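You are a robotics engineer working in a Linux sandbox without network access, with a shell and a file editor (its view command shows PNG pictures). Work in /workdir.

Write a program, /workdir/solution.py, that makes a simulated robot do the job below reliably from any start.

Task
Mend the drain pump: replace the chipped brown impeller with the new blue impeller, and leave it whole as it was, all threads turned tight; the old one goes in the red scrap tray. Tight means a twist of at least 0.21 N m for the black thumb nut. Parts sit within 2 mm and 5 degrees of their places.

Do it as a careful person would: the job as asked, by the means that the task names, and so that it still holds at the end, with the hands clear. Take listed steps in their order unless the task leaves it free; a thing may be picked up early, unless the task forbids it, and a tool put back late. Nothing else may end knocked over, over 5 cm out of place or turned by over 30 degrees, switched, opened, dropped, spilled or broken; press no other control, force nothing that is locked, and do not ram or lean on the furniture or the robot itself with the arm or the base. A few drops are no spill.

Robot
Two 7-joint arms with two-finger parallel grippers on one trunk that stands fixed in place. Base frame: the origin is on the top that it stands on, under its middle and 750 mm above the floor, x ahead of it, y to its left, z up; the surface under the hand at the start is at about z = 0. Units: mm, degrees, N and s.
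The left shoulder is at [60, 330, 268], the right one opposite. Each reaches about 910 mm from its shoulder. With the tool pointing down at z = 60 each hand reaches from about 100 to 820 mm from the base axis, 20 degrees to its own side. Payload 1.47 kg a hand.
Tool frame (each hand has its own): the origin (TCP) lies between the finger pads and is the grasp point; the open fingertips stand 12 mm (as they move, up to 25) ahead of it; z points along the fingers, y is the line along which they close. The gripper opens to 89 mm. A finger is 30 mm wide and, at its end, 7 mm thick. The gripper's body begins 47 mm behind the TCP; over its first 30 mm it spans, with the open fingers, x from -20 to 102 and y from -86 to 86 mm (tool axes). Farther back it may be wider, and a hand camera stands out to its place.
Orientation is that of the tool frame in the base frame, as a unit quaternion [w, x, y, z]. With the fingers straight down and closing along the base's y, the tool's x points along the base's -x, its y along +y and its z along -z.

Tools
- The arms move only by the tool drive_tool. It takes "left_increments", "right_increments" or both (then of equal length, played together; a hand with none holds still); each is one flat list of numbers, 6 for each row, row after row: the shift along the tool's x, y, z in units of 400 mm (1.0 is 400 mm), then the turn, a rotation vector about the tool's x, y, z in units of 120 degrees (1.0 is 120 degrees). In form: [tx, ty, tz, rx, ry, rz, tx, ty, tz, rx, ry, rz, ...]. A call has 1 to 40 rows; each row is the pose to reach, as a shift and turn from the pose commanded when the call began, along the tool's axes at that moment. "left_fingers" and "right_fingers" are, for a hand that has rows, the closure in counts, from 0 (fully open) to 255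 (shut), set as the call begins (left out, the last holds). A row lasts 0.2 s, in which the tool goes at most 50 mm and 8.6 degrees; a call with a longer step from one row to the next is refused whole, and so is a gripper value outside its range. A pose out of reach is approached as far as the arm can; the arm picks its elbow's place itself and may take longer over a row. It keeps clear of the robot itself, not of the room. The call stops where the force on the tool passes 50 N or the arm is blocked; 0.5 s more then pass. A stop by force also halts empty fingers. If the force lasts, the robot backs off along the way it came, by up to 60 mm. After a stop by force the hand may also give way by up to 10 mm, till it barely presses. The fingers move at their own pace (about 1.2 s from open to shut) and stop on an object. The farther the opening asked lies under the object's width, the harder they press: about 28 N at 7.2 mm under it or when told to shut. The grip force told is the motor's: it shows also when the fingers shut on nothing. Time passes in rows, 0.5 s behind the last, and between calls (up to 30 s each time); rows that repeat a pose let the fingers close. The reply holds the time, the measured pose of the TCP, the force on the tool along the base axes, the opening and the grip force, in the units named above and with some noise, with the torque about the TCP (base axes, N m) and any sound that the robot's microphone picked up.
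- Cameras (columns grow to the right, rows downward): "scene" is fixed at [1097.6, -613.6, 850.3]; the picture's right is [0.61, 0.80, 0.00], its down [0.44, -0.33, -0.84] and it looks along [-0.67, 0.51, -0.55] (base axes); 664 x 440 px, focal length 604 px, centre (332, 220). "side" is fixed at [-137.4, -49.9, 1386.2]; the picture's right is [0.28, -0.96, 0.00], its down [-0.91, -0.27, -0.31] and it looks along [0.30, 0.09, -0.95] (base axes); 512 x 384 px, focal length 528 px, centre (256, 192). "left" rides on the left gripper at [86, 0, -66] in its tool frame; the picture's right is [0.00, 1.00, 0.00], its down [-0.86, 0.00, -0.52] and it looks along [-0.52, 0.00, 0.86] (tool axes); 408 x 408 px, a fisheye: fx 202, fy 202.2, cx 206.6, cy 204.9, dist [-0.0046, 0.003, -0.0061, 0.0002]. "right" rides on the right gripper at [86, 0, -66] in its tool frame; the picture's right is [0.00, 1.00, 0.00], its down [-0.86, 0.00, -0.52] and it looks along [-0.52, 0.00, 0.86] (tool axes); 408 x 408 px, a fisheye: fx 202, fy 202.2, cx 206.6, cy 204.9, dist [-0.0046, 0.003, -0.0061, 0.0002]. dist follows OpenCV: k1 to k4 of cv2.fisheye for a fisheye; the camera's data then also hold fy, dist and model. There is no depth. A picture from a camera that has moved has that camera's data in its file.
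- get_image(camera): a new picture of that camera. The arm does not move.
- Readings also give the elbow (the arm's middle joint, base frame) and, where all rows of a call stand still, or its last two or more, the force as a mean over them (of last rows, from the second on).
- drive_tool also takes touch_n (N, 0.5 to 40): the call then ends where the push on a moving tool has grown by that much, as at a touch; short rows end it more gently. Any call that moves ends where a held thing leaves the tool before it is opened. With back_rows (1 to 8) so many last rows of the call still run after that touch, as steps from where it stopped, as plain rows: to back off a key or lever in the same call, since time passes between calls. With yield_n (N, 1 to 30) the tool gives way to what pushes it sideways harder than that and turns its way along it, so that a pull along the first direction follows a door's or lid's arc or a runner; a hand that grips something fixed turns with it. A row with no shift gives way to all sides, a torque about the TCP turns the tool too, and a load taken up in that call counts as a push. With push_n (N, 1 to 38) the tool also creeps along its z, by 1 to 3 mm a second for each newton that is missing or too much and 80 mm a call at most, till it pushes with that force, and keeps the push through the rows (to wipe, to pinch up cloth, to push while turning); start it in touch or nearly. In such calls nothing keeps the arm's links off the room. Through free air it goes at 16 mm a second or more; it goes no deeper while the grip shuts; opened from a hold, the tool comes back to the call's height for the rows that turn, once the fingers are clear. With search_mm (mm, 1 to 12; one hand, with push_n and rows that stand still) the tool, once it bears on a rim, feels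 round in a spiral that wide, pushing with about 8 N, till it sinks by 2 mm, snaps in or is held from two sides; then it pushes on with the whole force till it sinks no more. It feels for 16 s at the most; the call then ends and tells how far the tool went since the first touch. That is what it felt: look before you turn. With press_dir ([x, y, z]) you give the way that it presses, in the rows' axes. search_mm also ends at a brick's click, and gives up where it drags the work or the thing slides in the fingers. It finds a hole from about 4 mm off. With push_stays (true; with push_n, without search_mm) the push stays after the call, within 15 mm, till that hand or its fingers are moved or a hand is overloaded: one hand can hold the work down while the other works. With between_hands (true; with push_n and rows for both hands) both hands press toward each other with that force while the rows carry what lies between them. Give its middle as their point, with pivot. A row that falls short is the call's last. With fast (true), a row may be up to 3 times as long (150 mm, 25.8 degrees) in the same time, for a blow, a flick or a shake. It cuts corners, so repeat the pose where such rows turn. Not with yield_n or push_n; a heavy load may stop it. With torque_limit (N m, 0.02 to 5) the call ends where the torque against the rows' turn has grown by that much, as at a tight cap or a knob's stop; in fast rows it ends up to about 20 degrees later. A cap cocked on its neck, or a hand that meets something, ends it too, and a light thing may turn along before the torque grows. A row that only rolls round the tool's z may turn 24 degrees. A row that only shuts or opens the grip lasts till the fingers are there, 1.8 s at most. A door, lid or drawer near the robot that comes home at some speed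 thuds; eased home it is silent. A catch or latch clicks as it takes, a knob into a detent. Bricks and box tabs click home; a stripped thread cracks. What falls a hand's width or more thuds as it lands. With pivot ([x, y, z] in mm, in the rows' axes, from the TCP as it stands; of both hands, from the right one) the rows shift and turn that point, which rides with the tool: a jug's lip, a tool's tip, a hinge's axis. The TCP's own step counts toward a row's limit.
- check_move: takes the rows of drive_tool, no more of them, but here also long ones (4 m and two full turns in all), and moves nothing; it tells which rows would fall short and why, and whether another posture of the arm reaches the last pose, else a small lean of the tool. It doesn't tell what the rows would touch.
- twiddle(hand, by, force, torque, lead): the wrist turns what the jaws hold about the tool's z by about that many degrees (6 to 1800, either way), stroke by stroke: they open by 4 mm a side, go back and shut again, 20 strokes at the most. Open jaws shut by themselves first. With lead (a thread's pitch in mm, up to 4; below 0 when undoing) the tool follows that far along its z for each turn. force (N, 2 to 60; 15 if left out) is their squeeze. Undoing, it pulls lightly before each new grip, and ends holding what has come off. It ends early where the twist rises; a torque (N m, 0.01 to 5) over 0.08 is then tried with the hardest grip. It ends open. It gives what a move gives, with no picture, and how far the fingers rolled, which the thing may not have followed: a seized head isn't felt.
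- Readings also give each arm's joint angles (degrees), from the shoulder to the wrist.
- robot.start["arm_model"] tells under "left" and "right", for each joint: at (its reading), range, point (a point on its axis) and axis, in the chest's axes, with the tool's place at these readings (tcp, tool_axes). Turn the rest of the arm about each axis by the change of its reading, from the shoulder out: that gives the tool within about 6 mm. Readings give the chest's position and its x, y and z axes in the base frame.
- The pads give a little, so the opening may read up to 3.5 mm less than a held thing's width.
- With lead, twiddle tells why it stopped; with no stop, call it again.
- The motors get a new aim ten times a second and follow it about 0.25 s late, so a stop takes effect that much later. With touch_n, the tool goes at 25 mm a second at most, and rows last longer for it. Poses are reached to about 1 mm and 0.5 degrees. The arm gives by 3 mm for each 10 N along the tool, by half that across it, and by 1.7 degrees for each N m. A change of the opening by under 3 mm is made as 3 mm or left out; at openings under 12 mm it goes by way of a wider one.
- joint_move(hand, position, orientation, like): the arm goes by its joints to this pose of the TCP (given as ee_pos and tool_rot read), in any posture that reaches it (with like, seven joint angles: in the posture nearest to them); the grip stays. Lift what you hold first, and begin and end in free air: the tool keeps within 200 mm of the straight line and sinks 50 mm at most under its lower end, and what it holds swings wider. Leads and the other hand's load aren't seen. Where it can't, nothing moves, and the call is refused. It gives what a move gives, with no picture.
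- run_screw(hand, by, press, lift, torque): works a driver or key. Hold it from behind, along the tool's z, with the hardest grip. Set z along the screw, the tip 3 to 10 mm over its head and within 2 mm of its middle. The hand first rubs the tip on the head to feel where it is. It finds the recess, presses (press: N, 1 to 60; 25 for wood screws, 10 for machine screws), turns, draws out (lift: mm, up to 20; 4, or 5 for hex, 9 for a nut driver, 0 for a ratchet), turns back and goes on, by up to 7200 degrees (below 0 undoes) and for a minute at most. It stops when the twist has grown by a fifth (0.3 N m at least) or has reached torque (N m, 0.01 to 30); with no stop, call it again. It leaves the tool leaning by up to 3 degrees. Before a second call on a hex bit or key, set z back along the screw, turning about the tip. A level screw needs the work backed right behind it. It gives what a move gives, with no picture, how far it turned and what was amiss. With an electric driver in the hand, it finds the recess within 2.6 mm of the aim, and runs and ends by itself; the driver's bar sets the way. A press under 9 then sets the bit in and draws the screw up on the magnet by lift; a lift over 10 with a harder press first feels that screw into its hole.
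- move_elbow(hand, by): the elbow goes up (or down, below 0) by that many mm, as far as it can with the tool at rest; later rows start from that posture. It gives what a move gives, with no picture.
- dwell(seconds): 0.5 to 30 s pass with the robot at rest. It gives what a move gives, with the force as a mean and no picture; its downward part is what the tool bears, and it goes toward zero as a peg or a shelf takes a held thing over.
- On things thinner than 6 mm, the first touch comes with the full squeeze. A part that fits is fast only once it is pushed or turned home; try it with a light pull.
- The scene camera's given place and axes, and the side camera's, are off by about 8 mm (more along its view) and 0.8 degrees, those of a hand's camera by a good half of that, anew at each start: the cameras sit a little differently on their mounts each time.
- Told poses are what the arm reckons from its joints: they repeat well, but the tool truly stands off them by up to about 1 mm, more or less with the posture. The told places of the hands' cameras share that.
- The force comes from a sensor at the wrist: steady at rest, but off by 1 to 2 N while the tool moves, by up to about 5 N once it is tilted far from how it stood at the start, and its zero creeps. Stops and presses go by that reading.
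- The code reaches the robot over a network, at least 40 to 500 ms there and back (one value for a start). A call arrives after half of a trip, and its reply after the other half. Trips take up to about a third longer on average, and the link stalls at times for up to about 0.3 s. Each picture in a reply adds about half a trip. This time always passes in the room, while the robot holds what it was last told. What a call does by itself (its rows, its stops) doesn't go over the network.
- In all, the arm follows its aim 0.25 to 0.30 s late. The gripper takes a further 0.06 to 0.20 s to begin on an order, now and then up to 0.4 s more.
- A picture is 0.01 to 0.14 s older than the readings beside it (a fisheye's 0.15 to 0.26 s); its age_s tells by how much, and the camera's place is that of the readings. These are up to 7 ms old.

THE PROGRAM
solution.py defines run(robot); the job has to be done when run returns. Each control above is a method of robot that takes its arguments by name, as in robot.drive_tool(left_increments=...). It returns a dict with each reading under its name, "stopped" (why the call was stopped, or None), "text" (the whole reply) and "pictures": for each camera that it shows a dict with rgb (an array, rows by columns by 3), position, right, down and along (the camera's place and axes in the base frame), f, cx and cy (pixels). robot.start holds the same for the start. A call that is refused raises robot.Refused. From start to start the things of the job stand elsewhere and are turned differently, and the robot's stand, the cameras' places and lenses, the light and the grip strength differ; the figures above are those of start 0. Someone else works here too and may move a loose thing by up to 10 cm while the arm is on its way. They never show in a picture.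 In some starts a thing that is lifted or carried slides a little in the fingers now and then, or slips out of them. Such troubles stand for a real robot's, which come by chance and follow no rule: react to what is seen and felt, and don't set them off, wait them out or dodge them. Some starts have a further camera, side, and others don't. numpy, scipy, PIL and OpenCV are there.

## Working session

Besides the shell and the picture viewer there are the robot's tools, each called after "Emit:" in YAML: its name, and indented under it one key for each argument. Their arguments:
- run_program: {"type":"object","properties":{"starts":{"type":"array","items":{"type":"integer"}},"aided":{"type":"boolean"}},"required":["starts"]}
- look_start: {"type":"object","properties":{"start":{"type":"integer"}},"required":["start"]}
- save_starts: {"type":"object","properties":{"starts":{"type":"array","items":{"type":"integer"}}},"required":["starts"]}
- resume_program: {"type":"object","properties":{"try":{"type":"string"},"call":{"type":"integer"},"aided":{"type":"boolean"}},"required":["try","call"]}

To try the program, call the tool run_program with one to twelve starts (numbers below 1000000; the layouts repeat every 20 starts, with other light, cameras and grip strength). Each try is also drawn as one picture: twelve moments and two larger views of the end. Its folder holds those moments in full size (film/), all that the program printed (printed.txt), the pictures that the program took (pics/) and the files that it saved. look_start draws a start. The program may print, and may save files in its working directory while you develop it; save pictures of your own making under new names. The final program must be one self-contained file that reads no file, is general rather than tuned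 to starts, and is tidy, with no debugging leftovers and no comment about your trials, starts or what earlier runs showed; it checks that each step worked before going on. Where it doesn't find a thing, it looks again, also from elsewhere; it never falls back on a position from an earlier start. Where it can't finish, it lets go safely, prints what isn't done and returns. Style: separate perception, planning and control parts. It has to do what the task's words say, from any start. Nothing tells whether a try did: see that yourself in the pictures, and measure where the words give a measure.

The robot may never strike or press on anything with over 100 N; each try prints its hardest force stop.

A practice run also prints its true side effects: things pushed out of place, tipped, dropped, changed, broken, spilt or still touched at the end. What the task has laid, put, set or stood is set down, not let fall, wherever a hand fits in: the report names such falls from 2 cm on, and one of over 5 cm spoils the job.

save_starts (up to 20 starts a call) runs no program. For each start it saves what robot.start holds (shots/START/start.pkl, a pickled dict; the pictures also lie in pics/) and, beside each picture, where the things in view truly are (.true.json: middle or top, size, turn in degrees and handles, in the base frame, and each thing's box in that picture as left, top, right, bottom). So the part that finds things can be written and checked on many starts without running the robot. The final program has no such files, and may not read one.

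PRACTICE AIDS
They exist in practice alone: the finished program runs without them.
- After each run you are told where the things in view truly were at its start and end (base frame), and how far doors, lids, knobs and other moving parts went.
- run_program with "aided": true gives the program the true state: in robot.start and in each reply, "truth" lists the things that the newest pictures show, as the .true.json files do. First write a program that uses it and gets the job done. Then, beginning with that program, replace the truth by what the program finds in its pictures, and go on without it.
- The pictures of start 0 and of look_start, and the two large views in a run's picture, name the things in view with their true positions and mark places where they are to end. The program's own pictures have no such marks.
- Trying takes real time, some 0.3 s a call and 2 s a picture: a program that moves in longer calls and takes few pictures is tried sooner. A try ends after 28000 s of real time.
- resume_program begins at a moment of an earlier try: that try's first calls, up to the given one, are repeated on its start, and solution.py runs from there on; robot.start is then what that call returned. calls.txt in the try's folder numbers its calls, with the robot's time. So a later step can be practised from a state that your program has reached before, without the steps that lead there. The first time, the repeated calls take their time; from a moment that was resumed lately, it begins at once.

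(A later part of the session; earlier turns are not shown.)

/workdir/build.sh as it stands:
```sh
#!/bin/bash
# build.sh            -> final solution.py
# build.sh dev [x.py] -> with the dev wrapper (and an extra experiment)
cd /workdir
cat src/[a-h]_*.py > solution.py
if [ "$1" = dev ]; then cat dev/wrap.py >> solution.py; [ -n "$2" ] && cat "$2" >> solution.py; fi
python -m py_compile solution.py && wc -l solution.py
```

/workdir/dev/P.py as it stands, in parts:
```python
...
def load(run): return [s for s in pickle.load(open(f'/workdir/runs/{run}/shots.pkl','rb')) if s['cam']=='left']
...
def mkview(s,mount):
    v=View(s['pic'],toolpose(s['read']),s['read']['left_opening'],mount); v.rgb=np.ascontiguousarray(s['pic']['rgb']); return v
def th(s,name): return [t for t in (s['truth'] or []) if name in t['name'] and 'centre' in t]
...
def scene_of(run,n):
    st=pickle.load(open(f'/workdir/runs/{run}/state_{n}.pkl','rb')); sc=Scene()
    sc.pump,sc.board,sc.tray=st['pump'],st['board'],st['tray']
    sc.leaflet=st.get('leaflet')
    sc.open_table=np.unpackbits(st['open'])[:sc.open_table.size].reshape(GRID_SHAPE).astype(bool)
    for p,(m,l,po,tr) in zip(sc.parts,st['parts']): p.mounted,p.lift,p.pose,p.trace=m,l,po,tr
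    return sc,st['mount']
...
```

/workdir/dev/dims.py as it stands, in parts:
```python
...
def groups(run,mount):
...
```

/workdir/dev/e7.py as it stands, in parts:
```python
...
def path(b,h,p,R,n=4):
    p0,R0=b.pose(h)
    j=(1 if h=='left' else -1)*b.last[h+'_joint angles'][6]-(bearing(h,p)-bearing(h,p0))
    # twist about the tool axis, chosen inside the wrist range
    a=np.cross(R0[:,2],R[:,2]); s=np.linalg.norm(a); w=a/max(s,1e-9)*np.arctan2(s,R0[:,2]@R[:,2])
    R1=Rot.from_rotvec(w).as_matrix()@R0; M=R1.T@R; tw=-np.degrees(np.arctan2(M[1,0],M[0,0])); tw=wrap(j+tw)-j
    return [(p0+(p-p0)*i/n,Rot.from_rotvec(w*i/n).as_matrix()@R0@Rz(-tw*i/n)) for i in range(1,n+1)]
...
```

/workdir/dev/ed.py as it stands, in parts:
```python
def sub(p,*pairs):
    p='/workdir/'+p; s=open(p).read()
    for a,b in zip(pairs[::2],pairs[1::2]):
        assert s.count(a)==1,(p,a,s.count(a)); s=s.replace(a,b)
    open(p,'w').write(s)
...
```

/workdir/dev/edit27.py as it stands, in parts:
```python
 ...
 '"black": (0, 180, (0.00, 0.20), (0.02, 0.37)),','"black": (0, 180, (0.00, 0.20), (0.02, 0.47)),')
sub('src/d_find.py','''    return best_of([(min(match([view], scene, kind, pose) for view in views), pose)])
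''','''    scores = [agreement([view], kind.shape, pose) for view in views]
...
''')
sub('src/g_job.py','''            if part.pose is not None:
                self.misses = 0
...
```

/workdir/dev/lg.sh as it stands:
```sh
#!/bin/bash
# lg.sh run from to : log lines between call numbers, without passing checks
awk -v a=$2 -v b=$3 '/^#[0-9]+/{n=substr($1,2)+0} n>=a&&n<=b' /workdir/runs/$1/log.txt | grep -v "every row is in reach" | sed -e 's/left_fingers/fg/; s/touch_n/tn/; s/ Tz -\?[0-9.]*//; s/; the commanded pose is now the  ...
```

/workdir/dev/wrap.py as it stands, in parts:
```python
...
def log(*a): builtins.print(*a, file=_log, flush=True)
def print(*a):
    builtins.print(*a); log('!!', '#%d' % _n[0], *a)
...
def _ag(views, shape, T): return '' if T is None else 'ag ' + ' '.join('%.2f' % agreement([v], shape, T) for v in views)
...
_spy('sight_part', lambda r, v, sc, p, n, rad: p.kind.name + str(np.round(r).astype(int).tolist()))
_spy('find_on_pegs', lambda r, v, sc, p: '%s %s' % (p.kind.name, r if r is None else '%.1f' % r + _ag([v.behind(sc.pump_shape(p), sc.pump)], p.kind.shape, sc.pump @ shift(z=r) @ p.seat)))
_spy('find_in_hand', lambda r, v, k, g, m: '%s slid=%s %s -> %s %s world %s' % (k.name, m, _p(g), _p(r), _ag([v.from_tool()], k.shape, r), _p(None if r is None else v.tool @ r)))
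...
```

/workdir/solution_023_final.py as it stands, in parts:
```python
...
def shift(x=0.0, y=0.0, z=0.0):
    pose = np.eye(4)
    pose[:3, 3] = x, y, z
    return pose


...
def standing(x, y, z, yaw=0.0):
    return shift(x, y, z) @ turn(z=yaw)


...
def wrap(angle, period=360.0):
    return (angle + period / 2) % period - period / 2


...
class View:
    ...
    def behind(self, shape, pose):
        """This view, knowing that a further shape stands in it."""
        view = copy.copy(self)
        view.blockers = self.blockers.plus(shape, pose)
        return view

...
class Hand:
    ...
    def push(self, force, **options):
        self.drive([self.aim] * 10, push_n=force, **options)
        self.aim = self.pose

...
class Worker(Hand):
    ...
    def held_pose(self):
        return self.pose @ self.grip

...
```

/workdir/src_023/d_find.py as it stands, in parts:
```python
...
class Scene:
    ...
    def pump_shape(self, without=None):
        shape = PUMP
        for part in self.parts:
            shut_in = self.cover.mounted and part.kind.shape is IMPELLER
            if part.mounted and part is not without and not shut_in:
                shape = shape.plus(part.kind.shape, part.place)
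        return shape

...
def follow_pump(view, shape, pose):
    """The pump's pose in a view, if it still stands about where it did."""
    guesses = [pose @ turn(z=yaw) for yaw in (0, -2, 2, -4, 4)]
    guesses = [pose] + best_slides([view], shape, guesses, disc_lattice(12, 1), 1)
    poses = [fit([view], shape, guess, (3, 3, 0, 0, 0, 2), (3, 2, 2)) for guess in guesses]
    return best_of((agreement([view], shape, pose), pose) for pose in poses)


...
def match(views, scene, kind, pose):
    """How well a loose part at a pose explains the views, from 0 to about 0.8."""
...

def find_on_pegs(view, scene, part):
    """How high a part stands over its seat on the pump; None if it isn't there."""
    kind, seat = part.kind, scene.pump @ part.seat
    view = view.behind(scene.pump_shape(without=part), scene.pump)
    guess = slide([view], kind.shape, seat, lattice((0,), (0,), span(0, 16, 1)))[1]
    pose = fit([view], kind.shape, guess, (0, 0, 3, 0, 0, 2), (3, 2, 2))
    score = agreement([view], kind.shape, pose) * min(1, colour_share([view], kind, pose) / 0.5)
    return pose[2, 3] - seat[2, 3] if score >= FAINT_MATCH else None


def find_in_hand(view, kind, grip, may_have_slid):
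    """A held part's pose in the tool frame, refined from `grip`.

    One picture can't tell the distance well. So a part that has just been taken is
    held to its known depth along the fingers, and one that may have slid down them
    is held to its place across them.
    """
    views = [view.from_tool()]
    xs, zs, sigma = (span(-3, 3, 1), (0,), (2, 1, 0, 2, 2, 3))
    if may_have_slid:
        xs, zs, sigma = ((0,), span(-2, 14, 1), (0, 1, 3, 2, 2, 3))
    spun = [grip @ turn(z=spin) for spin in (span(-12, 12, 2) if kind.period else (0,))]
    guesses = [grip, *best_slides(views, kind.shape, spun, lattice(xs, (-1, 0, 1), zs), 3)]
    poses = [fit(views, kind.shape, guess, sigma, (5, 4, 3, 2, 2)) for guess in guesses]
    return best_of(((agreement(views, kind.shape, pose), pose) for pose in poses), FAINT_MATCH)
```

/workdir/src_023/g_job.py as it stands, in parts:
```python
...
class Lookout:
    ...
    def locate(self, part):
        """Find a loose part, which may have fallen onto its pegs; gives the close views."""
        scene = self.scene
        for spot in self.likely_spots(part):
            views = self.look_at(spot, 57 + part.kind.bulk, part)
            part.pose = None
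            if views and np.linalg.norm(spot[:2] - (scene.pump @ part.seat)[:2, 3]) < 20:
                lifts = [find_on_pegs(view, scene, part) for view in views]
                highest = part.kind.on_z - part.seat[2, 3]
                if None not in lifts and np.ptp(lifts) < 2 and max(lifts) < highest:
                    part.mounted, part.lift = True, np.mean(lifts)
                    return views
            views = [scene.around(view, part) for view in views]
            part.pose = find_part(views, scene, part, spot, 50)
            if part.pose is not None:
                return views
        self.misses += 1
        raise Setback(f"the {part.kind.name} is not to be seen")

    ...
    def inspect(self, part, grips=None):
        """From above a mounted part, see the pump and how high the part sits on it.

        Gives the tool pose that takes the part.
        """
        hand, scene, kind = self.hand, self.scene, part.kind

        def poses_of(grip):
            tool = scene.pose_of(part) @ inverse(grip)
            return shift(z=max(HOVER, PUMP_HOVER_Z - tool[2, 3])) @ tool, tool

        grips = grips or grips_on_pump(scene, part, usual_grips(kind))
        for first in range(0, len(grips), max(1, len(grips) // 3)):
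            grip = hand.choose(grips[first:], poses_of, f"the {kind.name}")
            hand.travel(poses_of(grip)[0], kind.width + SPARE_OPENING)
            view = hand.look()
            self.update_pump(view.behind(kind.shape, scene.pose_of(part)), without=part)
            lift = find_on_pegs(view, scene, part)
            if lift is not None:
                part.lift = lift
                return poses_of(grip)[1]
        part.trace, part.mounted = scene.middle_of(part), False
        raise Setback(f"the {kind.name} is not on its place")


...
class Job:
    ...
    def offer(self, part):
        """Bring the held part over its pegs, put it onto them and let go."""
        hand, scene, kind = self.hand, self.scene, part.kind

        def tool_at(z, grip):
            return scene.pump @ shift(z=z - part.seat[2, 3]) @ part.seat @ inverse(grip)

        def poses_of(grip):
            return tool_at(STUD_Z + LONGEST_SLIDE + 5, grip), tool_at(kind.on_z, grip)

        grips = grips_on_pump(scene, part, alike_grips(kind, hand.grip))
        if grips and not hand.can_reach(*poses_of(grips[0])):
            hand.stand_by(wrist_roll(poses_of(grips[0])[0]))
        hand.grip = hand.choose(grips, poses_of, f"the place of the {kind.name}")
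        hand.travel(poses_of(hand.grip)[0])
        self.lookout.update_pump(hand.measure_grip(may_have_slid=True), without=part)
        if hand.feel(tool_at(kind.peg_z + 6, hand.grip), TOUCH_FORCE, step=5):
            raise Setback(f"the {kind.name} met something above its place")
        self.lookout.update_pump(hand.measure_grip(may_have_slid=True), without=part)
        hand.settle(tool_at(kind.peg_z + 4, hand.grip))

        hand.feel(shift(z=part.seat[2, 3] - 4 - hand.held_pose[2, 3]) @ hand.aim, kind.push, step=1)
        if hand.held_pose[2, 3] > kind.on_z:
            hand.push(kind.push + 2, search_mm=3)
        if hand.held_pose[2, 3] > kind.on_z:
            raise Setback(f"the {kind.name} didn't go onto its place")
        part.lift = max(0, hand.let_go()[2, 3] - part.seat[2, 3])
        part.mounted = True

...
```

```bash
cd /workdir; bash dev/lg.sh 024_start143 292 310 230; echo; bash dev/lg.sh 024_start144 240 256 230; echo; bash dev/lg.sh 024_start141 88 135 170 | grep -v check
```

```text
#293 t957 w1779 drive L20  -> [374.9 -195.4 167.7] y-174.0 t179.2 F [-0.1, -0.2, -0.3] op 27.4 J 49 12 68  
#294 t958 w1781 drive L3  -> [375.5 -195.8 167.4] y-174.5 t179.2 F [0.4, 0.1, -0.2] op 27.4 J 49 12 68  
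#295 pic57 motor 328,-230,59 -144 0; blue 328,-230,82 126 0; cover 323,-217,98 -144 0; nut 375,-196,148 -162 1; nut 286,-260,114 -163 0; brown 261,258,14 45 0
  * find_in_hand thumb nut slid=True [-0.1 0.0 27.9] y-29.9 t179.2 -> [-0.1 -0.1 28.2] y-29.9 t179.3 ag 0.85 world [375.2 -196.0 139.2] y-144.6 t0.5 0.1s
  * follow_pump [328.1 -229.8 0.0] y-144.1 t0.0ag 0.76 0.1s
#296 t960 w1785 drive L3 tn=3.5 -> [375.3 -195.9 153.1] y-174.0 t179.2 F [-0.1, 0.1, -0.1] op 27.4 J 49 12 68  
#297 pic58 motor 328,-230,59 -144 0; blue 328,-230,82 126 0; cover 323,-217,98 -144 0; nut 375,-196,133 -161 1; nut 286,-260,114 -163 0; brown 261,258,14 45 0
  * find_in_hand thumb nut slid=True [-0.1 -0.1 28.2] y-29.9 t179.3 -> [-0.1 0.0 28.6] y-29.9 t179.5 ag 0.81 world [375.0 -196.3 124.6] y-144.1 t0.3 0.1s
  * follow_pump [328.1 -230.1 0.0] y-144.1 t0.0ag 0.75 0.1s
#298 t961 w1788 drive L2  -> [375.6 -196.0 150.4] y-174.0 t179.2 F [0.1, 0.0, -0.3] op 27.4 J 49 12 68  
#299 t964 w1794 drive L20 tn=6.0 -> [375.5 -195.9 144.9] y-174.0 t179.2 F [-0.2, 0.1, -0.5] op 27.4 J 49 12 68  row 11: TOUCH
#300 t976 w1832 drive L10 push_n=8.0 search_mm=3.0 -> [372.7 -187.4 138.6] y-177.9 t179.5 F [-0.7, 5.0, 7.2] op 25.9 J 48 12 65  the left tool went since the first touch: [-2.7, 8.2, -1.3]
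#301 t978 w1836 drive L1 fg=131.0 -> [372.7 -187.3 138.6] y-177.9 t179.5 F [-0.2, 0.3, -0.1] op 42.8 J 48 12 65  
#302 t979 w1837 drive L4  -> [370.6 -188.1 170.8] y-177.8 t179.0 F [0.1, 0.1, -0.5] op 42.8 J 48 13 64  
#304 t982 w1839 drive L6 fg=132.0 -> [375.1 -196.7 176.3] y-174.2 t179.8 F [-0.1, 0.0, -0.1] op 42.8 J 49 12 69  
#305 pic59 motor 327,-224,59 -141 0; blue 327,-225,82 129 0; cover 321,-212,98 -141 0; nut 372,-188,120 -158 0; nut 287,-257,114 -160 0; brown 261,258,14 45 0
  * follow_pump [327.4 -224.5 0.0] y-140.9 t0.0ag 0.77 0.1s
  * find_on_pegs thumb nut 6.2ag 0.71 0.1s
#306 t983 w1842 drive L2  -> [373.0 -188.2 176.9] y-171.1 t179.8 F [-0.4, -0.2, -0.5] op 42.8 J 49 11 71  
#307 t984 w1843 drive L2  -> [372.9 -188.3 176.8] y-171.1 t179.8 F [-0.2, -0.2, -0.3] op 42.8 J 49 11 71  
#308 t985 w1844 drive L2  -> [372.2 -188.0 176.7] y-171.1 t179.8 F [-0.1, 0.1, -0.2] op 42.8 J 49 11 71  
#309 t988 w1846 drive L8 tn=6.0 -> [372.4 -187.3 139.9] y-171.1 t179.7 F [-0.5, -0.1, 0.3] op 42.8 J 49 11 72  
#310 t1053 w1989 twidd L0 by=1800.0 force=20.0 lead=1.0 torque=0.32 -> [372.8 -187.8 136.4] y-61.8 t179.3 F [-0.3, 0.1, -0.4] op 40.7 J 20 50 -162  fingers rolled: 1150.0 | strokes: 7

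#240 t746 w1285 drive L4 tn=10.0 -> [274.8 -122.4 43.2] y-163.3 t180.0 F [0.0, 0.8, 0.7] op 26.5 J 51 13 87  
#243 t750 w1292 drive L20  -> [228.6 -280.7 173.0] y-133.2 t179.7 F [0.3, 0.9, 0.8] op 26.5 J 66 11 125  
#244 t752 w1295 drive L6  -> [218.8 -314.8 166.1] y-127.3 t179.3 F [0.1, 0.9, 0.8] op 26.5 J 69 10 132  
#245 pic48 motor 225,-263,59 -98 0; blue 225,-263,82 172 0; cover 212,-259,98 -97 0; nut 184,-113,9 -85 0; nut 219,-315,147 -55 1
  * find_in_hand thumb nut slid=True [-0.1 -0.3 27.8] y-29.9 t179.4 -> [-0.1 0.2 27.5] y-29.9 t179.1 ag 0.73 world [219.1 -315.3 138.6] y-97.4 t1.0 0.1s
  * follow_pump [224.8 -263.7 0.0] y-97.6 t0.0ag 0.65 0.1s
#246 t754 w1298 drive L4 tn=3.5 -> [218.3 -314.8 151.7] y-127.3 t179.1 F [0.3, 0.8, 0.9] op 26.5 J 69 10 132  
#247 pic49 motor 225,-263,59 -98 0; blue 225,-263,82 172 0; cover 212,-259,98 -97 0; nut 184,-113,9 -85 0; nut 218,-315,132 -55 1
  * find_in_hand thumb nut slid=True [-0.1 0.2 27.5] y-29.9 t179.1 -> [-0.1 0.1 27.7] y-29.9 t179.1 ag 0.75 world [217.9 -315.2 124.0] y-97.4 t0.1 0.1s
  * follow_pump [224.8 -263.8 0.0] y-97.5 t0.0ag 0.64 0.1s
#248 t755 w1301 drive L2  -> [218.5 -315.0 149.1] y-127.3 t179.1 F [0.1, 0.8, 1.0] op 26.5 J 69 10 132  
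#249 t758 w1306 drive L20 tn=6.0 -> [218.8 -315.0 144.7] y-127.3 t179.1 F [0.2, 0.6, 1.0] op 26.5 J 69 10 132  row 11: TOUCH
#250 t772 w1404 drive L10 push_n=8.0 search_mm=3.0 -> [205.8 -311.4 139.2] y-127.7 t178.5 F [2.4, -7.6, 6.7] op 26.0 J 70 10 132  the left tool went since the first touch: [-12.4, 3.2, -0.5]
#251 t774 w1408 drive L1 fg=133.0 -> [205.8 -311.5 139.2] y-127.8 t178.5 F [0.1, 0.8, 0.9] op 42.8 J 69 10 132  
#252 t775 w1410 drive L4  -> [204.4 -306.5 168.7] y-127.3 t178.6 F [-0.3, 0.5, 0.9] op 42.8 J 69 10 132  
#254 t777 w1413 drive L6 fg=132.0 -> [218.5 -315.0 177.4] y-127.8 t179.7 F [0.3, 0.8, 1.0] op 42.8 J 70 9 131  
#255 pic50 motor 216,-261,59 -102 0; blue 216,-261,82 168 0; cover 204,-256,98 -102 0; nut 184,-113,9 -85 0; nut 206,-312,120 -60 0
  * follow_pump [216.0 -261.3 0.0] y-101.9 t0.0ag 0.64 0.1s
  * find_on_pegs thumb nut 5.3ag 0.62 0.1s
#256 t778 w1416 drive L3  -> [205.5 -312.6 177.9] y-131.9 t179.8 F [0.3, 0.6, 1.1] op 42.8 J 70 10 129  

#89 t517 w942 drive L17 fg=127.0 -> [217.9 -200.5 172.1] y174.8 t179.8 F [-0.8, -0.7, -0.1] op 43.7 J 60 15 72  
#90 pic20 motor 218,-201,59 -35 0; blue 242,74,18 22 0; cover 208,-210,98 -35 0; nut 177,-51,9 -59 0; nut 307,20,17 -36 0; brown 218,-201,82 -35 0
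  * follow_pump [217.6 -199.8 0.0] y-35.1 t0.0ag 0.75 0.1s
  * find_on_pegs cover -0.3ag 0.68 0.1s
#91 t520 w946 drive L8 tn=6.0 -> [218.0 -200.1 133.5] y174.8 t179.8 F [-0.7, -0.8, 0.1] op 43.7 J 60 14 72  
#92 t522 w948 drive L1 fg=255.0 -> [217.8 -199.9 133.4] y174.8 t179.8 F [-0.9, -0.9, 0.2] op 28.1 J 60 14 72  
#93 t524 w953 drive L14 tn=10.0 -> [217.7 -200.0 172.4] y174.8 t179.9 F [-0.5, -0.8, 0.0] op 0.0 J 59 15 72  row 11: the held thing left the tool
!! #93 Trying to take off the cover: the cover slipped out of the fingers.
#94 t527 w956 drive L10 tn=12.0 -> [217.4 -200.1 222.5] y174.8 t179.8 F [-0.5, -0.8, -0.4] op 0.0 J 59 15 71  
#95 t531 w961 drive L17  -> [329.6 140.4 340.2] y-143.8 t179.8 F [-0.7, -0.6, -0.4] op 0.0 J 38 -2 72  
#96 t532 w962 joint L0 position=[330.0, 140.0, 340.0] like=[35.0, -29.0, 0.0, 125.0, 0.0, 83.0, 71.6] -> [329.7 140.4 340.2] y-143.8 t179.8 F [-0.8, -0.8, -0.3] op 0.0 J 
#97 t537 w968 drive L20  -> [311.5 -20.6 309.0] y77.5 t179.5 F [-0.7, -1.1, -0.5] op 0.0 J 57 -2 -47  
#98 t541 w971 drive L13  -> [300.7 -110.5 309.1] y0.3 t179.7 F [-0.8, -0.9, -0.1] op 0.0 J 60 1 -118  
#99 pic21 motor 218,-201,59 -35 0; blue 242,74,18 22 0; cover 208,-210,98 -35 0; nut 177,-51,9 -59 0; nut 307,20,17 -36 0; brown 218,-201,82 -35 0
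#100 t545 w976 drive L12  -> [300.0 129.7 309.2] y0.3 t179.7 F [-0.7, -0.8, -0.3] op 0.0 J 55 -11 -132  
#101 pic22 motor 218,-201,59 -35 0; blue 242,74,18 22 0; cover 208,-210,98 -35 0; nut 177,-51,9 -59 0; nut 307,20,17 -36 0; brown 218,-201,82 -35 0
  * find_pump [217.8 -201.6 0.0] y-35.1 t0.0ag 0.54 0.43 1.8s
  * find_rectangle wood[298.4 47.8 0.0] y100.1 t0.0ag 0.80 0.89 0.1s
  * find_rectangle red[266.3 269.0 0.0] y94.1 t0.0ag 0.65 0.71 0.1s
  * find_leaflet [453.2 89.4 0.0] y-0.5 t0.0ag 0.88 0.88 0.4s
#103 t553 w989 drive L20  -> [194.2 -106.7 225.3] y128.4 t179.7 F [-1.0, -0.7, 0.0] op 0.0 J 47 25 20  
#104 t556 w992 drive L10  -> [151.3 -202.5 225.2] y179.9 t179.7 F [-0.7, -0.6, -0.1] op 0.0 J 56 26 85  
#105 pic23 motor 218,-201,59 -35 0; blue 242,74,18 22 0; cover 208,-210,98 -35 0; nut 177,-51,9 -59 0; nut 307,20,17 -36 0; brown 218,-201,82 -35 0
#106 t558 w996 drive L7  -> [217.7 -202.0 224.7] y-179.9 t179.8 F [-0.3, -0.6, -0.2] op 0.0 J 52 24 78  
#107 pic24 motor 218,-201,59 -35 0; blue 242,74,18 22 0; cover 208,-210,98 -35 0; nut 177,-51,9 -59 0; nut 307,20,17 -36 0; brown 218,-201,82 -35 0
  * find_on_pegs cover 2.3ag 0.46 0.1s
  * find_on_pegs cover 0.1ag 0.47 0.1s
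  * sight_part cover[[203, -188, 78]] 0.1s
  * find_part cover[217.8 -199.8 71.6] y-34.9 t0.4ag 0.72 0.72 3.9s
#109 t570 w1015 drive L10 fg=131.0 -> [191.3 -202.0 162.1] y-175.1 t150.1 F [-0.5, -0.5, -0.1] op 43.7 J 70 18 114  
#110 pic25 motor 218,-201,59 -35 0; blue 242,74,18 22 0; cover 208,-210,98 -35 0; nut 177,-51,9 -59 0; nut 307,20,17 -36 0; brown 218,-201,82 -35 0
  * follow_part cover[218.2 -199.6 72.5] y-34.9 t0.3ag 0.71 0.1s
#111 t572 w1019 drive L8 tn=6.0 -> [211.0 -200.6 130.4] y-175.0 t150.0 F [-0.5, -0.9, -0.1] op 43.7 J 69 16 115  
#112 t574 w1021 drive L1 fg=255.0 -> [210.8 -200.6 130.6] y-175.1 t150.1 F [-0.6, -0.8, -0.2] op 28.9 J 69 16 115  
#113 pic26 motor 218,-201,59 -35 0; blue 242,74,18 22 0; cover 208,-210,98 -35 0; nut 177,-51,9 -59 0; nut 307,20,17 -36 0; brown 218,-201,82 -35 0
  * find_in_hand cover slid=False [-22.6 -0.1 54.1] y-144.2 t150.0 -> [-22.2 0.2 54.1] y-144.4 t149.7 ag 0.70 world [218.6 -199.9 72.7] y-34.8 t0.4 0.1s
#114 t577 w1028 drive L10 tn=10.0 -> [207.6 -200.6 145.7] y-174.9 t149.5 F [-2.5, 0.1, -0.6] op 28.9 J 70 17 115  row 7: TOUCH
#115 t578 w1030 drive L1 fg=126.0 -> [209.6 -201.3 145.9] y-174.7 t149.5 F [-0.4, -0.3, 0.2] op 44.7 J 69 17 115  
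#116 t580 w1031 drive L4  -> [189.8 -202.4 178.8] y-174.7 t149.5 F [-0.2, -0.6, -0.2] op 44.7 J 71 18 114  
!! #116 Trying to take off the cover: the cover doesn't come away freely.
#117 t583 w1034 drive L10 tn=12.0 -> [164.6 -204.7 221.6] y-174.7 t149.5 F [-0.5, -0.9, -0.3] op 44.7 J 73 20 112  
#118 t587 w1038 drive L17  -> [330.6 139.5 339.3] y-102.7 t179.8 F [-0.3, -0.8, 0.1] op 44.7 J 45 -7 116  
#119 t588 w1039 joint L0 position=[330.0, 140.0, 340.0] like=[35.0, -29.0, 0.0, 125.0, 0.0, 83.0, 112.7] -> [329.7 139.8 340.1] y-102.7 t179.8 F [-0.3, -0.8, -0.2] op 44.
#120 t593 w1043 drive L20  -> [314.9 4.4 309.6] y118.4 t179.7 F [-0.1, -0.8, -0.2] op 44.7 J 58 -5 -8  
#121 t598 w1047 drive L19  -> [301.6 -110.4 309.6] y0.1 t179.7 F [-0.5, -0.7, -0.1] op 44.7 J 63 -2 -118  
#122 pic27 motor 216,-200,59 -35 0; blue 242,74,18 22 0; cover 207,-209,98 -35 0; nut 177,-51,9 -59 0; nut 307,20,17 -36 0; brown 216,-200,82 -35 0
#123 t602 w1051 drive L12  -> [300.1 130.2 309.4] y0.1 t179.9 F [-0.7, -0.9, -0.4] op 44.7 J 60 -15 -131  
#124 pic28 motor 216,-200,59 -35 0; blue 242,74,18 22 0; cover 207,-209,98 -35 0; nut 177,-51,9 -59 0; nut 307,20,17 -36 0; brown 216,-200,82 -35 0
  * find_pump [215.9 -200.8 0.0] y-35.0 t0.0ag 0.54 0.43 1.9s
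  * find_rectangle wood[298.1 48.1 0.0] y100.1 t0.0ag 0.83 0.88 0.1s
  * find_rectangle red[266.3 269.2 0.0] y94.3 t0.0ag 0.64 0.71 0.1s
  * find_leaflet [452.7 89.4 0.0] y-0.6 t0.0ag 0.88 0.87 0.4s
#126 t610 w1062 drive L20  -> [194.9 -101.2 195.3] y125.8 t179.7 F [-0.4, -0.5, -0.4] op 44.7 J 54 18 18  
#127 t613 w1065 drive L11  -> [149.4 -200.5 195.1] y-179.9 t179.6 F [-0.1, -0.3, 0.0] op 44.7 J 62 19 84  
#128 pic29 motor 216,-200,59 -35 0; blue 242,74,18 22 0; cover 207,-209,98 -35 0; nut 177,-51,9 -59 0; nut 307,20,17 -36 0; brown 216,-200,82 -35 0
#129 t616 w1068 drive L7  -> [215.8 -200.1 195.3] y-179.9 t179.9 F [-0.5, -0.6, -0.3] op 44.7 J 61 14 76  
#130 pic30 motor 216,-200,59 -35 0; blue 242,74,18 22 0; cover 207,-209,98 -35 0; nut 177,-51,9 -59 0; nut 307,20,17 -36 0; brown 216,-200,82 -35 0
  * find_on_pegs cover -0.2ag 0.40 0.1s
  * find_on_pegs cover -1.5ag 0.44 0.1s
#132 t619 w1071 drive L6 fg=127.0 -> [216.2 -200.6 171.1] y175.1 t179.9 F [-0.3, -0.5, 0.0] op 44.7 J 60 14 72  
#133 pic31 motor 216,-200,59 -35 0; blue 242,74,18 22 0; cover 207,-209,98 -35 0; nut 177,-51,9 -59 0; nut 307,20,17 -36 0; brown 216,-200,82 -35 0
  * follow_pump [216.3 -199.2 0.0] y-35.1 t0.0ag 0.80 0.1s
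  * find_on_pegs cover -0.7ag 0.72 0.1s
#134 t622 w1075 drive L8 tn=6.0 -> [216.8 -198.7 133.5] y175.2 t179.9 F [-0.6, -0.6, -0.1] op 44.7 J 60 14 72  
#135 t624 w1077 drive L1 fg=255.0 -> [216.5 -199.1 133.9] y175.1 t179.8 F [-1.1, -2.5, -0.1] op 28.1 J 60 14 72  
```

```bash
cd /workdir; for s in 135 137 138 146 136; do echo "--- $s"; awk '/^!!/ && !/mended/{f=1;n=0} f{ if($0 ~ /^!!|\* (find_on|find_part|follow_part|sight)|^==/){print; n++}; if($0 ~ /^==/) f=0}' runs/024_start$s/log.txt | cut -c1-130; done; echo; grep -h -B1 "search_mm" runs/02[024]_*/log.txt | grep -v "^--" | sed 's/ J [-0-9 ]* / /; s/^#[0-9]* t[0-9]* w[0-9]* //' | cut -c1-175; grep -n "STUD_Z\|SLEEVE_Z\|DECK_Z =" src/b_models.py | head -5
```

```text
--- 135
!! #94 Trying to take off the cover: the cover slipped out of the fingers.
  * find_on_pegs cover 0.7ag 0.73 0.1s
  * find_on_pegs cover 0.2ag 0.67 0.1s
  * find_on_pegs cover 1.1ag 0.68 0.1s
  * sight_part cover[[191, 122, 14]] 0.1s
  * find_part cover[190.2 121.7 0.0] y-103.0 t0.0ag 0.78 0.76 3.6s
== put the brown impeller in the scrap tray #125 w983
--- 137
!! #96 Trying to take off the cover: the cover slipped out of the fingers.
  * find_on_pegs cover 0.6ag 0.65 0.1s
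  * find_on_pegs cover -0.4ag 0.57 0.1s
  * find_on_pegs cover -0.8ag 0.64 0.1s
  * sight_part cover[[346, 58, 42]] 0.1s
  * find_part cover[328.7 45.8 8.0] y-60.2 t0.0ag 0.72 0.65 3.4s
== put the brown impeller in the scrap tray #133 w1083
--- 138
!! #96 Trying to take off the cover: the cover slipped out of the fingers.
  * find_on_pegs cover -0.1ag 0.77 0.1s
  * find_on_pegs cover -0.3ag 0.70 0.1s
  * find_on_pegs cover 0.1ag 0.73 0.1s
  * sight_part cover[[197, -139, 26]] 0.1s
  * find_part cover[175.9 -138.7 0.0] y-75.3 t0.0ag 0.72 0.74 3.4s
== put the brown impeller in the scrap tray #132 w1049
--- 146
!! #218 Trying to put the cover back: the cover slipped out of the fingers.
  * sight_part cover[[340, -143, 14], [341, -407, 14], [263, -382, 22], [309, -401, 14], [274, -296, 10]] 0.1s
  * sight_part cover[[341, -144, 18]] 0.1s
  * find_part cover[339.3 -144.3 0.0] y-126.9 t0.0ag 0.78 0.75 3.4s
  * follow_part cover[339.3 -144.3 0.0] y-126.9 t0.0ag 0.78 0.75 0.74 0.3s
  * find_on_pegs cover -0.8ag 0.75 0.1s
== screw on the first thumb nut #258 w1354
--- 136
!! #238 Trying to screw on the first thumb nut: the thumb nut no longer lies where it was seen.
  * sight_part thumb nut[] 0.1s
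  * find_part thumb nutNone 0.1s
  * sight_part thumb nut[[153, -23, 14], [284, -340, 54], [267, -344, 50], [251, -190, 114], [248, -205, 98]] 0.1s
  * sight_part thumb nut[[152, -22, 10]] 0.1s
  * find_part thumb nut[153.3 -23.6 0.0] y-2.8 t0.0ag 0.64 0.62 0.7s
  * follow_part thumb nut[153.1 -23.6 0.0] y-5.8 t0.0ag 0.63 0.63 0.66 0.2s
  * find_on_pegs thumb nut 6.8ag 0.67 0.0s
  * find_on_pegs thumb nut 3.0ag 0.68 0.0s
  * find_on_pegs thumb nut 0.6ag 0.74 0.1s
== screw on the second thumb nut #301 w1830

drive L20 touch_n=6.0 -> [179.3 -108.3 145.8] y-179.7 t178.9 F [-0.2, 1.2, -0.6] Tz 0.01 op 28.0 row 9: TOUCH
drive L10 push_n=8.0 search_mm=3.0 -> [177.8 -107.5 139.9] y-179.8 t178.9 F [0.4, 0.8, -0.2] Tz 0.0 op 28.0 the left tool went since the first touch: [-1.5, 0.9, -5.8] | row 1
drive L21 touch_n=6.0 -> [293.2 -100.2 144.5] y-167.5 t178.8 F [-0.7, 0.9, -0.5] Tz 0.01 op 27.6 row 9: TOUCH
drive L10 push_n=8.0 search_mm=3.0 -> [291.1 -96.6 138.5] y-168.1 t179.1 F [-5.5, 8.0, 4.1] Tz -0.02 op 26.8 the left tool went since the first touch: [-2.2, 3.1, -0.6] | row 
drive L24 touch_n=16.0 -> [216.3 -235.2 112.3] y121.3 t179.4 F [-1.0, 1.2, -1.1] Tz 0.02 op 45.6 row 16: TOUCH
drive L10 push_n=18.0 search_mm=3.0 -> [216.2 -234.9 99.2] y121.4 t179.5 F [0.3, 0.8, -0.8] Tz 0.04 op 45.6 the left tool went since the first touch: [-0.2, 0.4, -11.8] | row 
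drive L20 touch_n=6.0 -> [187.3 -186.0 145.5] y-179.0 t178.8 F [-0.3, 1.1, 0.6] Tz 0.02 op 28.0 row 9: TOUCH
drive L10 push_n=8.0 search_mm=3.0 -> [186.9 -185.6 140.0] y-179.0 t178.8 F [0.1, -0.5, 1.1] Tz 0.02 op 28.0 the left tool went since the first touch: [-0.4, 0.6, -5.5] | row 
drive L21 touch_n=6.0 -> [284.8 -260.7 144.9] y-174.7 t179.4 F [-0.4, 0.1, 0.1] Tz 0.01 op 26.0 row 10: TOUCH
drive L10 push_n=8.0 search_mm=3.0 -> [278.8 -255.6 139.4] y-177.5 t178.8 F [2.1, -7.1, 4.1] Tz -0.02 op 26.0 the left tool went since the first touch: [-5.9, 4.7, -0.6]
drive L21 touch_n=6.0 -> [233.1 -206.0 144.8] y172.1 t179.4 F [-0.5, 0.2, -0.4] Tz 0.02 op 28.1 row 9: TOUCH
drive L10 push_n=8.0 search_mm=3.0 -> [233.3 -204.4 138.8] y171.5 t178.6 F [-1.8, 0.1, -0.6] Tz 0.0 op 28.1 the left tool went since the first touch: [0.6, 1.3, -0.8] | row 10
drive L21 touch_n=6.0 -> [208.7 -114.4 145.9] y173.0 t179.2 F [0.0, 0.2, 0.3] Tz 0.0 op 27.6 row 10: TOUCH
drive L10 push_n=8.0 search_mm=3.0 -> [207.1 -113.3 139.5] y173.5 t179.2 F [0.2, -0.6, 0.2] Tz -0.01 op 27.6 the left tool went since the first touch: [-1.7, 1.5, -6.3] | row 
drive L21 touch_n=6.0 -> [197.1 -180.1 144.1] y-172.5 t177.9 F [-0.2, -0.2, -0.4] Tz 0.0 op 27.1 row 9: TOUCH
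drive L10 push_n=8.0 search_mm=3.0 -> [188.5 -173.7 138.2] y-172.1 t178.2 F [2.1, -4.1, 2.2] Tz 0.01 op 26.1 the left tool went since the first touch: [-8.7, 6.1, -0.6]
drive L20 touch_n=6.0 -> [281.1 -112.9 144.8] y-176.0 t178.8 F [-0.5, 0.5, -0.2] Tz 0.01 op 26.7 row 9: TOUCH
drive L10 push_n=8.0 search_mm=3.0 -> [280.8 -111.6 138.9] y-176.0 t178.9 F [0.3, -0.7, 0.3] Tz 0.0 op 26.1 the left tool went since the first touch: [-0.6, 1.4, -5.8] | row 1
drive L21 touch_n=6.0 -> [211.7 -174.2 143.1] y-167.9 t178.1 F [-0.1, 0.9, 0.5] Tz 0.02 op 25.5 row 9: TOUCH
drive L10 push_n=8.0 search_mm=3.0 -> [211.2 -173.7 137.6] y-168.1 t178.2 F [0.1, 0.3, 0.6] Tz 0.02 op 25.5 the left tool went since the first touch: [-0.3, 0.6, -5.5] | row 1
drive L21 touch_n=6.0 -> [179.4 -107.7 145.4] y-178.4 t178.3 F [-0.4, -0.7, -0.5] Tz 0.0 op 25.9 row 10: TOUCH
drive L10 push_n=8.0 search_mm=3.0 -> [174.4 -102.1 139.7] y-179.1 t178.0 F [-8.1, -0.5, 3.7] Tz -0.01 op 25.9 the left tool went since the first touch: [-4.7, 5.1, -0.5]
drive L20 touch_n=6.0 -> [347.6 -182.8 145.3] y-163.0 t179.0 F [-0.2, 0.6, 1.2] Tz 0.0 op 27.7 row 9: TOUCH
drive L10 push_n=8.0 search_mm=3.0 -> [347.1 -182.4 139.5] y-162.9 t179.0 F [-0.2, 0.3, 2.0] Tz -0.02 op 27.7 the left tool went since the first touch: [-0.4, 0.4, -5.5] | row
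drive L25 touch_n=16.0 -> [356.0 -180.2 112.4] y100.0 t178.7 F [-0.3, 0.4, -0.4] Tz 0.0 op 45.6 row 16: TOUCH
drive L10 push_n=18.0 search_mm=3.0 -> [355.6 -179.9 105.5] y100.4 t179.5 F [-0.1, 0.3, -0.2] Tz 0.0 op 45.6 the left tool went since the first touch: [-0.3, 0.4, -5.3] | row 
drive L21 touch_n=6.0 -> [365.0 -232.6 145.6] y130.2 t179.2 F [0.0, 0.1, 0.6] Tz 0.0 op 27.3 row 11: TOUCH
drive L10 push_n=8.0 search_mm=3.0 -> [364.2 -230.5 139.2] y130.2 t179.3 F [0.1, -0.8, 0.6] Tz 0.01 op 27.3 the left tool went since the first touch: [-1.1, 2.6, -6.5] | row 1
drive L21 touch_n=6.0 -> [345.3 -124.0 146.0] y-169.8 t179.3 F [0.4, 0.3, 0.2] Tz -0.02 op 26.5 row 9: TOUCH
drive L10 push_n=8.0 search_mm=3.0 -> [344.8 -122.6 140.2] y-169.8 t179.4 F [0.9, -0.5, 0.7] Tz -0.01 op 25.9 the left tool went since the first touch: [-0.7, 1.4, -5.6] | row
drive L20 touch_n=6.0 -> [256.1 -271.0 145.9] y-132.5 t178.1 F [-0.3, 0.2, 0.0] Tz 0.0 op 27.6 row 10: TOUCH
drive L10 push_n=8.0 search_mm=3.0 -> [257.2 -269.2 139.1] y-132.9 t177.4 F [-0.3, -0.8, 0.6] Tz -0.01 op 27.2 the left tool went since the first touch: [1.2, 1.8, -6.9] | row
drive L21 touch_n=6.0 -> [188.2 -186.5 145.9] y166.0 t179.5 F [0.8, 0.9, -0.3] Tz 0.01 op 27.6 row 9: TOUCH
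drive L10 push_n=8.0 search_mm=3.0 -> [188.0 -185.0 140.1] y166.0 t179.2 F [0.3, -0.3, 0.1] Tz 0.01 op 27.6 the left tool went since the first touch: [-0.4, 1.6, -5.9] | row 1
drive L25 touch_n=16.0 -> [259.5 -135.0 113.2] y-92.6 t178.0 F [-0.2, 0.3, 0.0] Tz 0.0 op 45.5 row 15: TOUCH
drive L10 push_n=18.0 search_mm=3.0 -> [259.7 -135.3 99.1] y-92.9 t178.8 F [0.0, 0.5, 0.3] Tz 0.02 op 45.5 the left tool went since the first touch: [0.3, -0.4, -11.0] | row 1
drive L24 touch_n=16.0 -> [216.5 -200.6 112.4] y145.3 t178.1 F [-0.6, -1.0, 0.3] Tz 0.02 op 45.5 row 16: TOUCH
drive L10 push_n=18.0 search_mm=3.0 -> [216.4 -199.7 104.0] y145.2 t178.5 F [-0.5, -0.9, -0.1] Tz 0.04 op 45.5 the left tool went since the first touch: [-0.2, 0.8, -8.3] | ro
drive L39 touch_n=8.0 -> [214.5 -198.6 184.9] y169.2 t179.1 F [-1.1, 0.1, -0.4] Tz -0.03 op 26.8 row 9: TOUCH
drive L10 push_n=10.0 search_mm=3.0 -> [215.7 -200.0 141.6] y168.1 t178.8 F [-0.1, 0.3, 0.7] Tz -0.01 op 26.8 the left tool went since the first touch: [1.4, -1.3, -43.2] | ro
drive L21 touch_n=6.0 -> [247.0 -97.9 145.2] y180.0 t179.4 F [-0.2, 0.0, 0.4] Tz 0.0 op 26.7 row 10: TOUCH
drive L10 push_n=8.0 search_mm=3.0 -> [247.0 -97.1 139.1] y180.0 t179.4 F [0.3, -0.2, 0.3] Tz 0.01 op 25.9 the left tool went since the first touch: [-0.1, 0.9, -5.7] | row 9:
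drive L20 touch_n=6.0 -> [375.5 -195.9 144.9] y-174.0 t179.2 F [-0.2, 0.1, -0.5] Tz 0.01 op 27.4 row 11: TOUCH
drive L10 push_n=8.0 search_mm=3.0 -> [372.7 -187.4 138.6] y-177.9 t179.5 F [-0.7, 5.0, 7.2] Tz 0.01 op 25.9 the left tool went since the first touch: [-2.7, 8.2, -1.3]
drive L20 touch_n=6.0 -> [218.8 -315.0 144.7] y-127.3 t179.1 F [0.2, 0.6, 1.0] Tz 0.01 op 26.5 row 11: TOUCH
drive L10 push_n=8.0 search_mm=3.0 -> [205.8 -311.4 139.2] y-127.7 t178.5 F [2.4, -7.6, 6.7] Tz -0.2 op 26.0 the left tool went since the first touch: [-12.4, 3.2, -0.5]
175:DECK_Z, SHAFT_Z, SLEEVE_Z, STUD_Z = 72.0, 88.0, 106.0, 118.0
190:    *[(Cylinder(2.5, (DECK_Z, STUD_Z)), shift(x)) for x in STUD_XS])
280:    grip_z=12, grip_depth=16, grip_step=15, width=27, peg_z=STUD_Z, push=6, on_z=114.5,
284:    grip_z=44, grip_depth=18, grip_step=15, width=28.8, peg_z=STUD_Z, push=8, on_z=76,
```

```bash
cd /workdir/dev; cat > edit28.py <<'E'
from ed import *
sub('src/g_job.py','''            if views and np.linalg.norm(spot[:2] - (scene.pump @ part.seat)[:2, 3]) < 20:
                lifts = [find_on_pegs(view, scene, part) for view in views]
                highest = part.kind.on_z - part.seat[2, 3]
                if None not in lifts and np.ptp(lifts) < 2 and max(lifts) < highest:
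                    part.mounted, part.lift = True, np.mean(lifts)
                    return views
''','''            if views and np.linalg.norm(spot[:2] - (scene.pump @ part.seat)[:2, 3]) < 20:
                lift = find_fallen_on_pegs(views, scene, part)
                if lift is not None:
                    part.mounted, part.lift = True, lift
                    return views
''','''        if hand.held_pose[2, 3] > kind.on_z:
            hand.push(kind.push + 2, search_mm=3)
''','''        for search in ({}, {"search_mm": 3}):
            if hand.held_pose[2, 3] > kind.on_z:
                hand.push(kind.push + 2, **search)
''','''        lift = find_on_pegs(view, scene, part)
            if lift is not None:
                part.lift = lift
                return poses''','''        lift = find_on_pegs(view, scene, part, scene.pump)
            if lift is not None:
                part.lift = lift
                return poses''')
sub('src/d_find.py','''def find_on_pegs(view, scene, part):
    """How high a part stands over its seat on the pump; None if it isn't there."""
    kind, seat = part.kind, scene.pump @ part.seat
    view = view.behind(scene.pump_shape(without=part), scene.pump)
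''','''def find_on_pegs(view, scene, part, pump):
    """How high a part stands over its seat on the pump; None if it isn't there."""
    kind, seat = part.kind, pump @ part.seat
    view = view.behind(scene.pump_shape(without=part), pump)
''','''def find_in_hand(''','''def find_fallen_on_pegs(views, scene, part):
    """How high a lost part stands over its seat, if all views show it well down on its pegs."""
    lifts = []
    for view in views:
        pump = follow_pump(view.behind(part.kind.shape, scene.pump @ part.seat),
                           scene.pump_shape(without=part), scene.pump)
        lifts.append(find_on_pegs(view, scene, part, scene.pump if pump is None else pump))
    if None in lifts or np.ptp(lifts) > 2 or part.seat[2, 3] + max(lifts) > part.kind.on_z:
        return None
    return np.mean(lifts)


def find_in_hand(''')
E
python3 edit28.py; cd ..; python3 - <<'E'
p='/workdir/dev/wrap.py'; s=open(p).read()
s=s.replace("lambda r, v, sc, p: '%s %s' % (p.kind.name, r if r is None else '%.1f' % r + _ag([v.behind(sc.pump_shape(p), sc.pump)], p.kind.shape, sc.pump @ shift(z=r) @ p.seat))","lambda r, v, sc, p, P: '%s %s' % (p.kind.name, r if r is None else '%.1f' % r + _ag([v.behind(sc.pump_shape(p), P)], p.kind.shape, P @ shift(z=r) @ p.seat))")
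open(p,'w').write(s); print('p, P:' in s)
E
./build.sh; python3 dev/names.py; cd dev; cat > t33.py <<'E'
from P import *
import re
# every place in stored runs where locate looked at a seat
for d in sorted(glob.glob('/workdir/runs/0[12]*_start*')):
    run=os.path.basename(d)
    if run<'017' or not os.path.exists(d+'/log.txt'): continue
    L=open(d+'/log.txt').read().split('\n'); st=0; pump=None; S=None
    for k,line in enumerate(L):
        m=re.match(r'#\d+ pic(\d+)',line)
        if m: pic=int(m[1]); pl=line
        m=re.match(r'== (.*) #(\d+)',line)
        if m: st=int(m[2]); step=m[1]
        m=re.match(r'  \* (find|follow)_pump \[(\S+) (\S+) (\S+)\] y(\S+)',line)
        if m: pump=standing(*map(float,m.groups()[1:]))
        if 'find_on_pegs' in line and 'find_on_pegs' in L[k+1]:
            S=S or load(run); sc,mount=scene_of(run,st); sc.pump=pump
            part=sc.cover if 'cover' in line else sc.new if 'blue' in line else sc.old if 'brown' in line else sc.nuts['second' in step]
            part.mounted=False
            r=find_fallen_on_pegs([mkview(S[i],mount) for i in (pic-1,pic)],sc,part)
            nm=part.kind.name.split()[-1] if 'imp' not in part.kind.name else part.kind.name.split()[0]
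            print(run,pic,line[17:40],L[k+1][17:40],'->',r if r is None else round(r,1),'| seat',(pump@part.seat)[:2,3].round(0),[(t['centre'],t['tilt']) for t in th(S[pic],nm)])
E
timeout 500 python3 t33.py
```

```text
True
2213 solution.py
undefined {}
unused []
unknown attrs []
long []
018_start52 27 cover -0.6ag 0.74 0.1s cover -0.3ag 0.64 0.1s -> -0.3 | seat [ 283. -192.] [([270.0, -193.0, 98.0], 0)]
022_start111 27 cover -0.5ag 0.67 0.1s cover -1.3ag 0.60 0.1s -> -0.2 | seat [ 276. -202.] [([264.0, -196.0, 98.0], 0)]
024_start135 24 cover 0.7ag 0.73 0.1s cover 0.2ag 0.67 0.1s -> 0.7 | seat [ 250. -139.] [([242.0, -127.0, 98.0], 0)]
024_start137 27 cover 0.6ag 0.65 0.1s cover -0.4ag 0.57 0.1s -> -0.7 | seat [ 348. -164.] [([336.0, -170.0, 98.0], 0)]
024_start138 27 cover -0.1ag 0.77 0.1s cover -0.3ag 0.70 0.1s -> -0.2 | seat [ 316. -128.] [([302.0, -131.0, 98.0], 0)]
024_start141 24 cover 2.3ag 0.46 0.1s cover 0.1ag 0.47 0.1s -> -0.9 | seat [ 218. -202.] [([208.0, -210.0, 98.0], 0)]
024_start141 30 cover -0.2ag 0.40 0.1s cover -1.5ag 0.44 0.1s -> -0.6 | seat [ 216. -201.] [([207.0, -209.0, 98.0], 0)]
```

```bash
cd /workdir; rm -rf src_025; cp -r src src_025; ./build.sh dev
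```

```text
2281 solution.py
```

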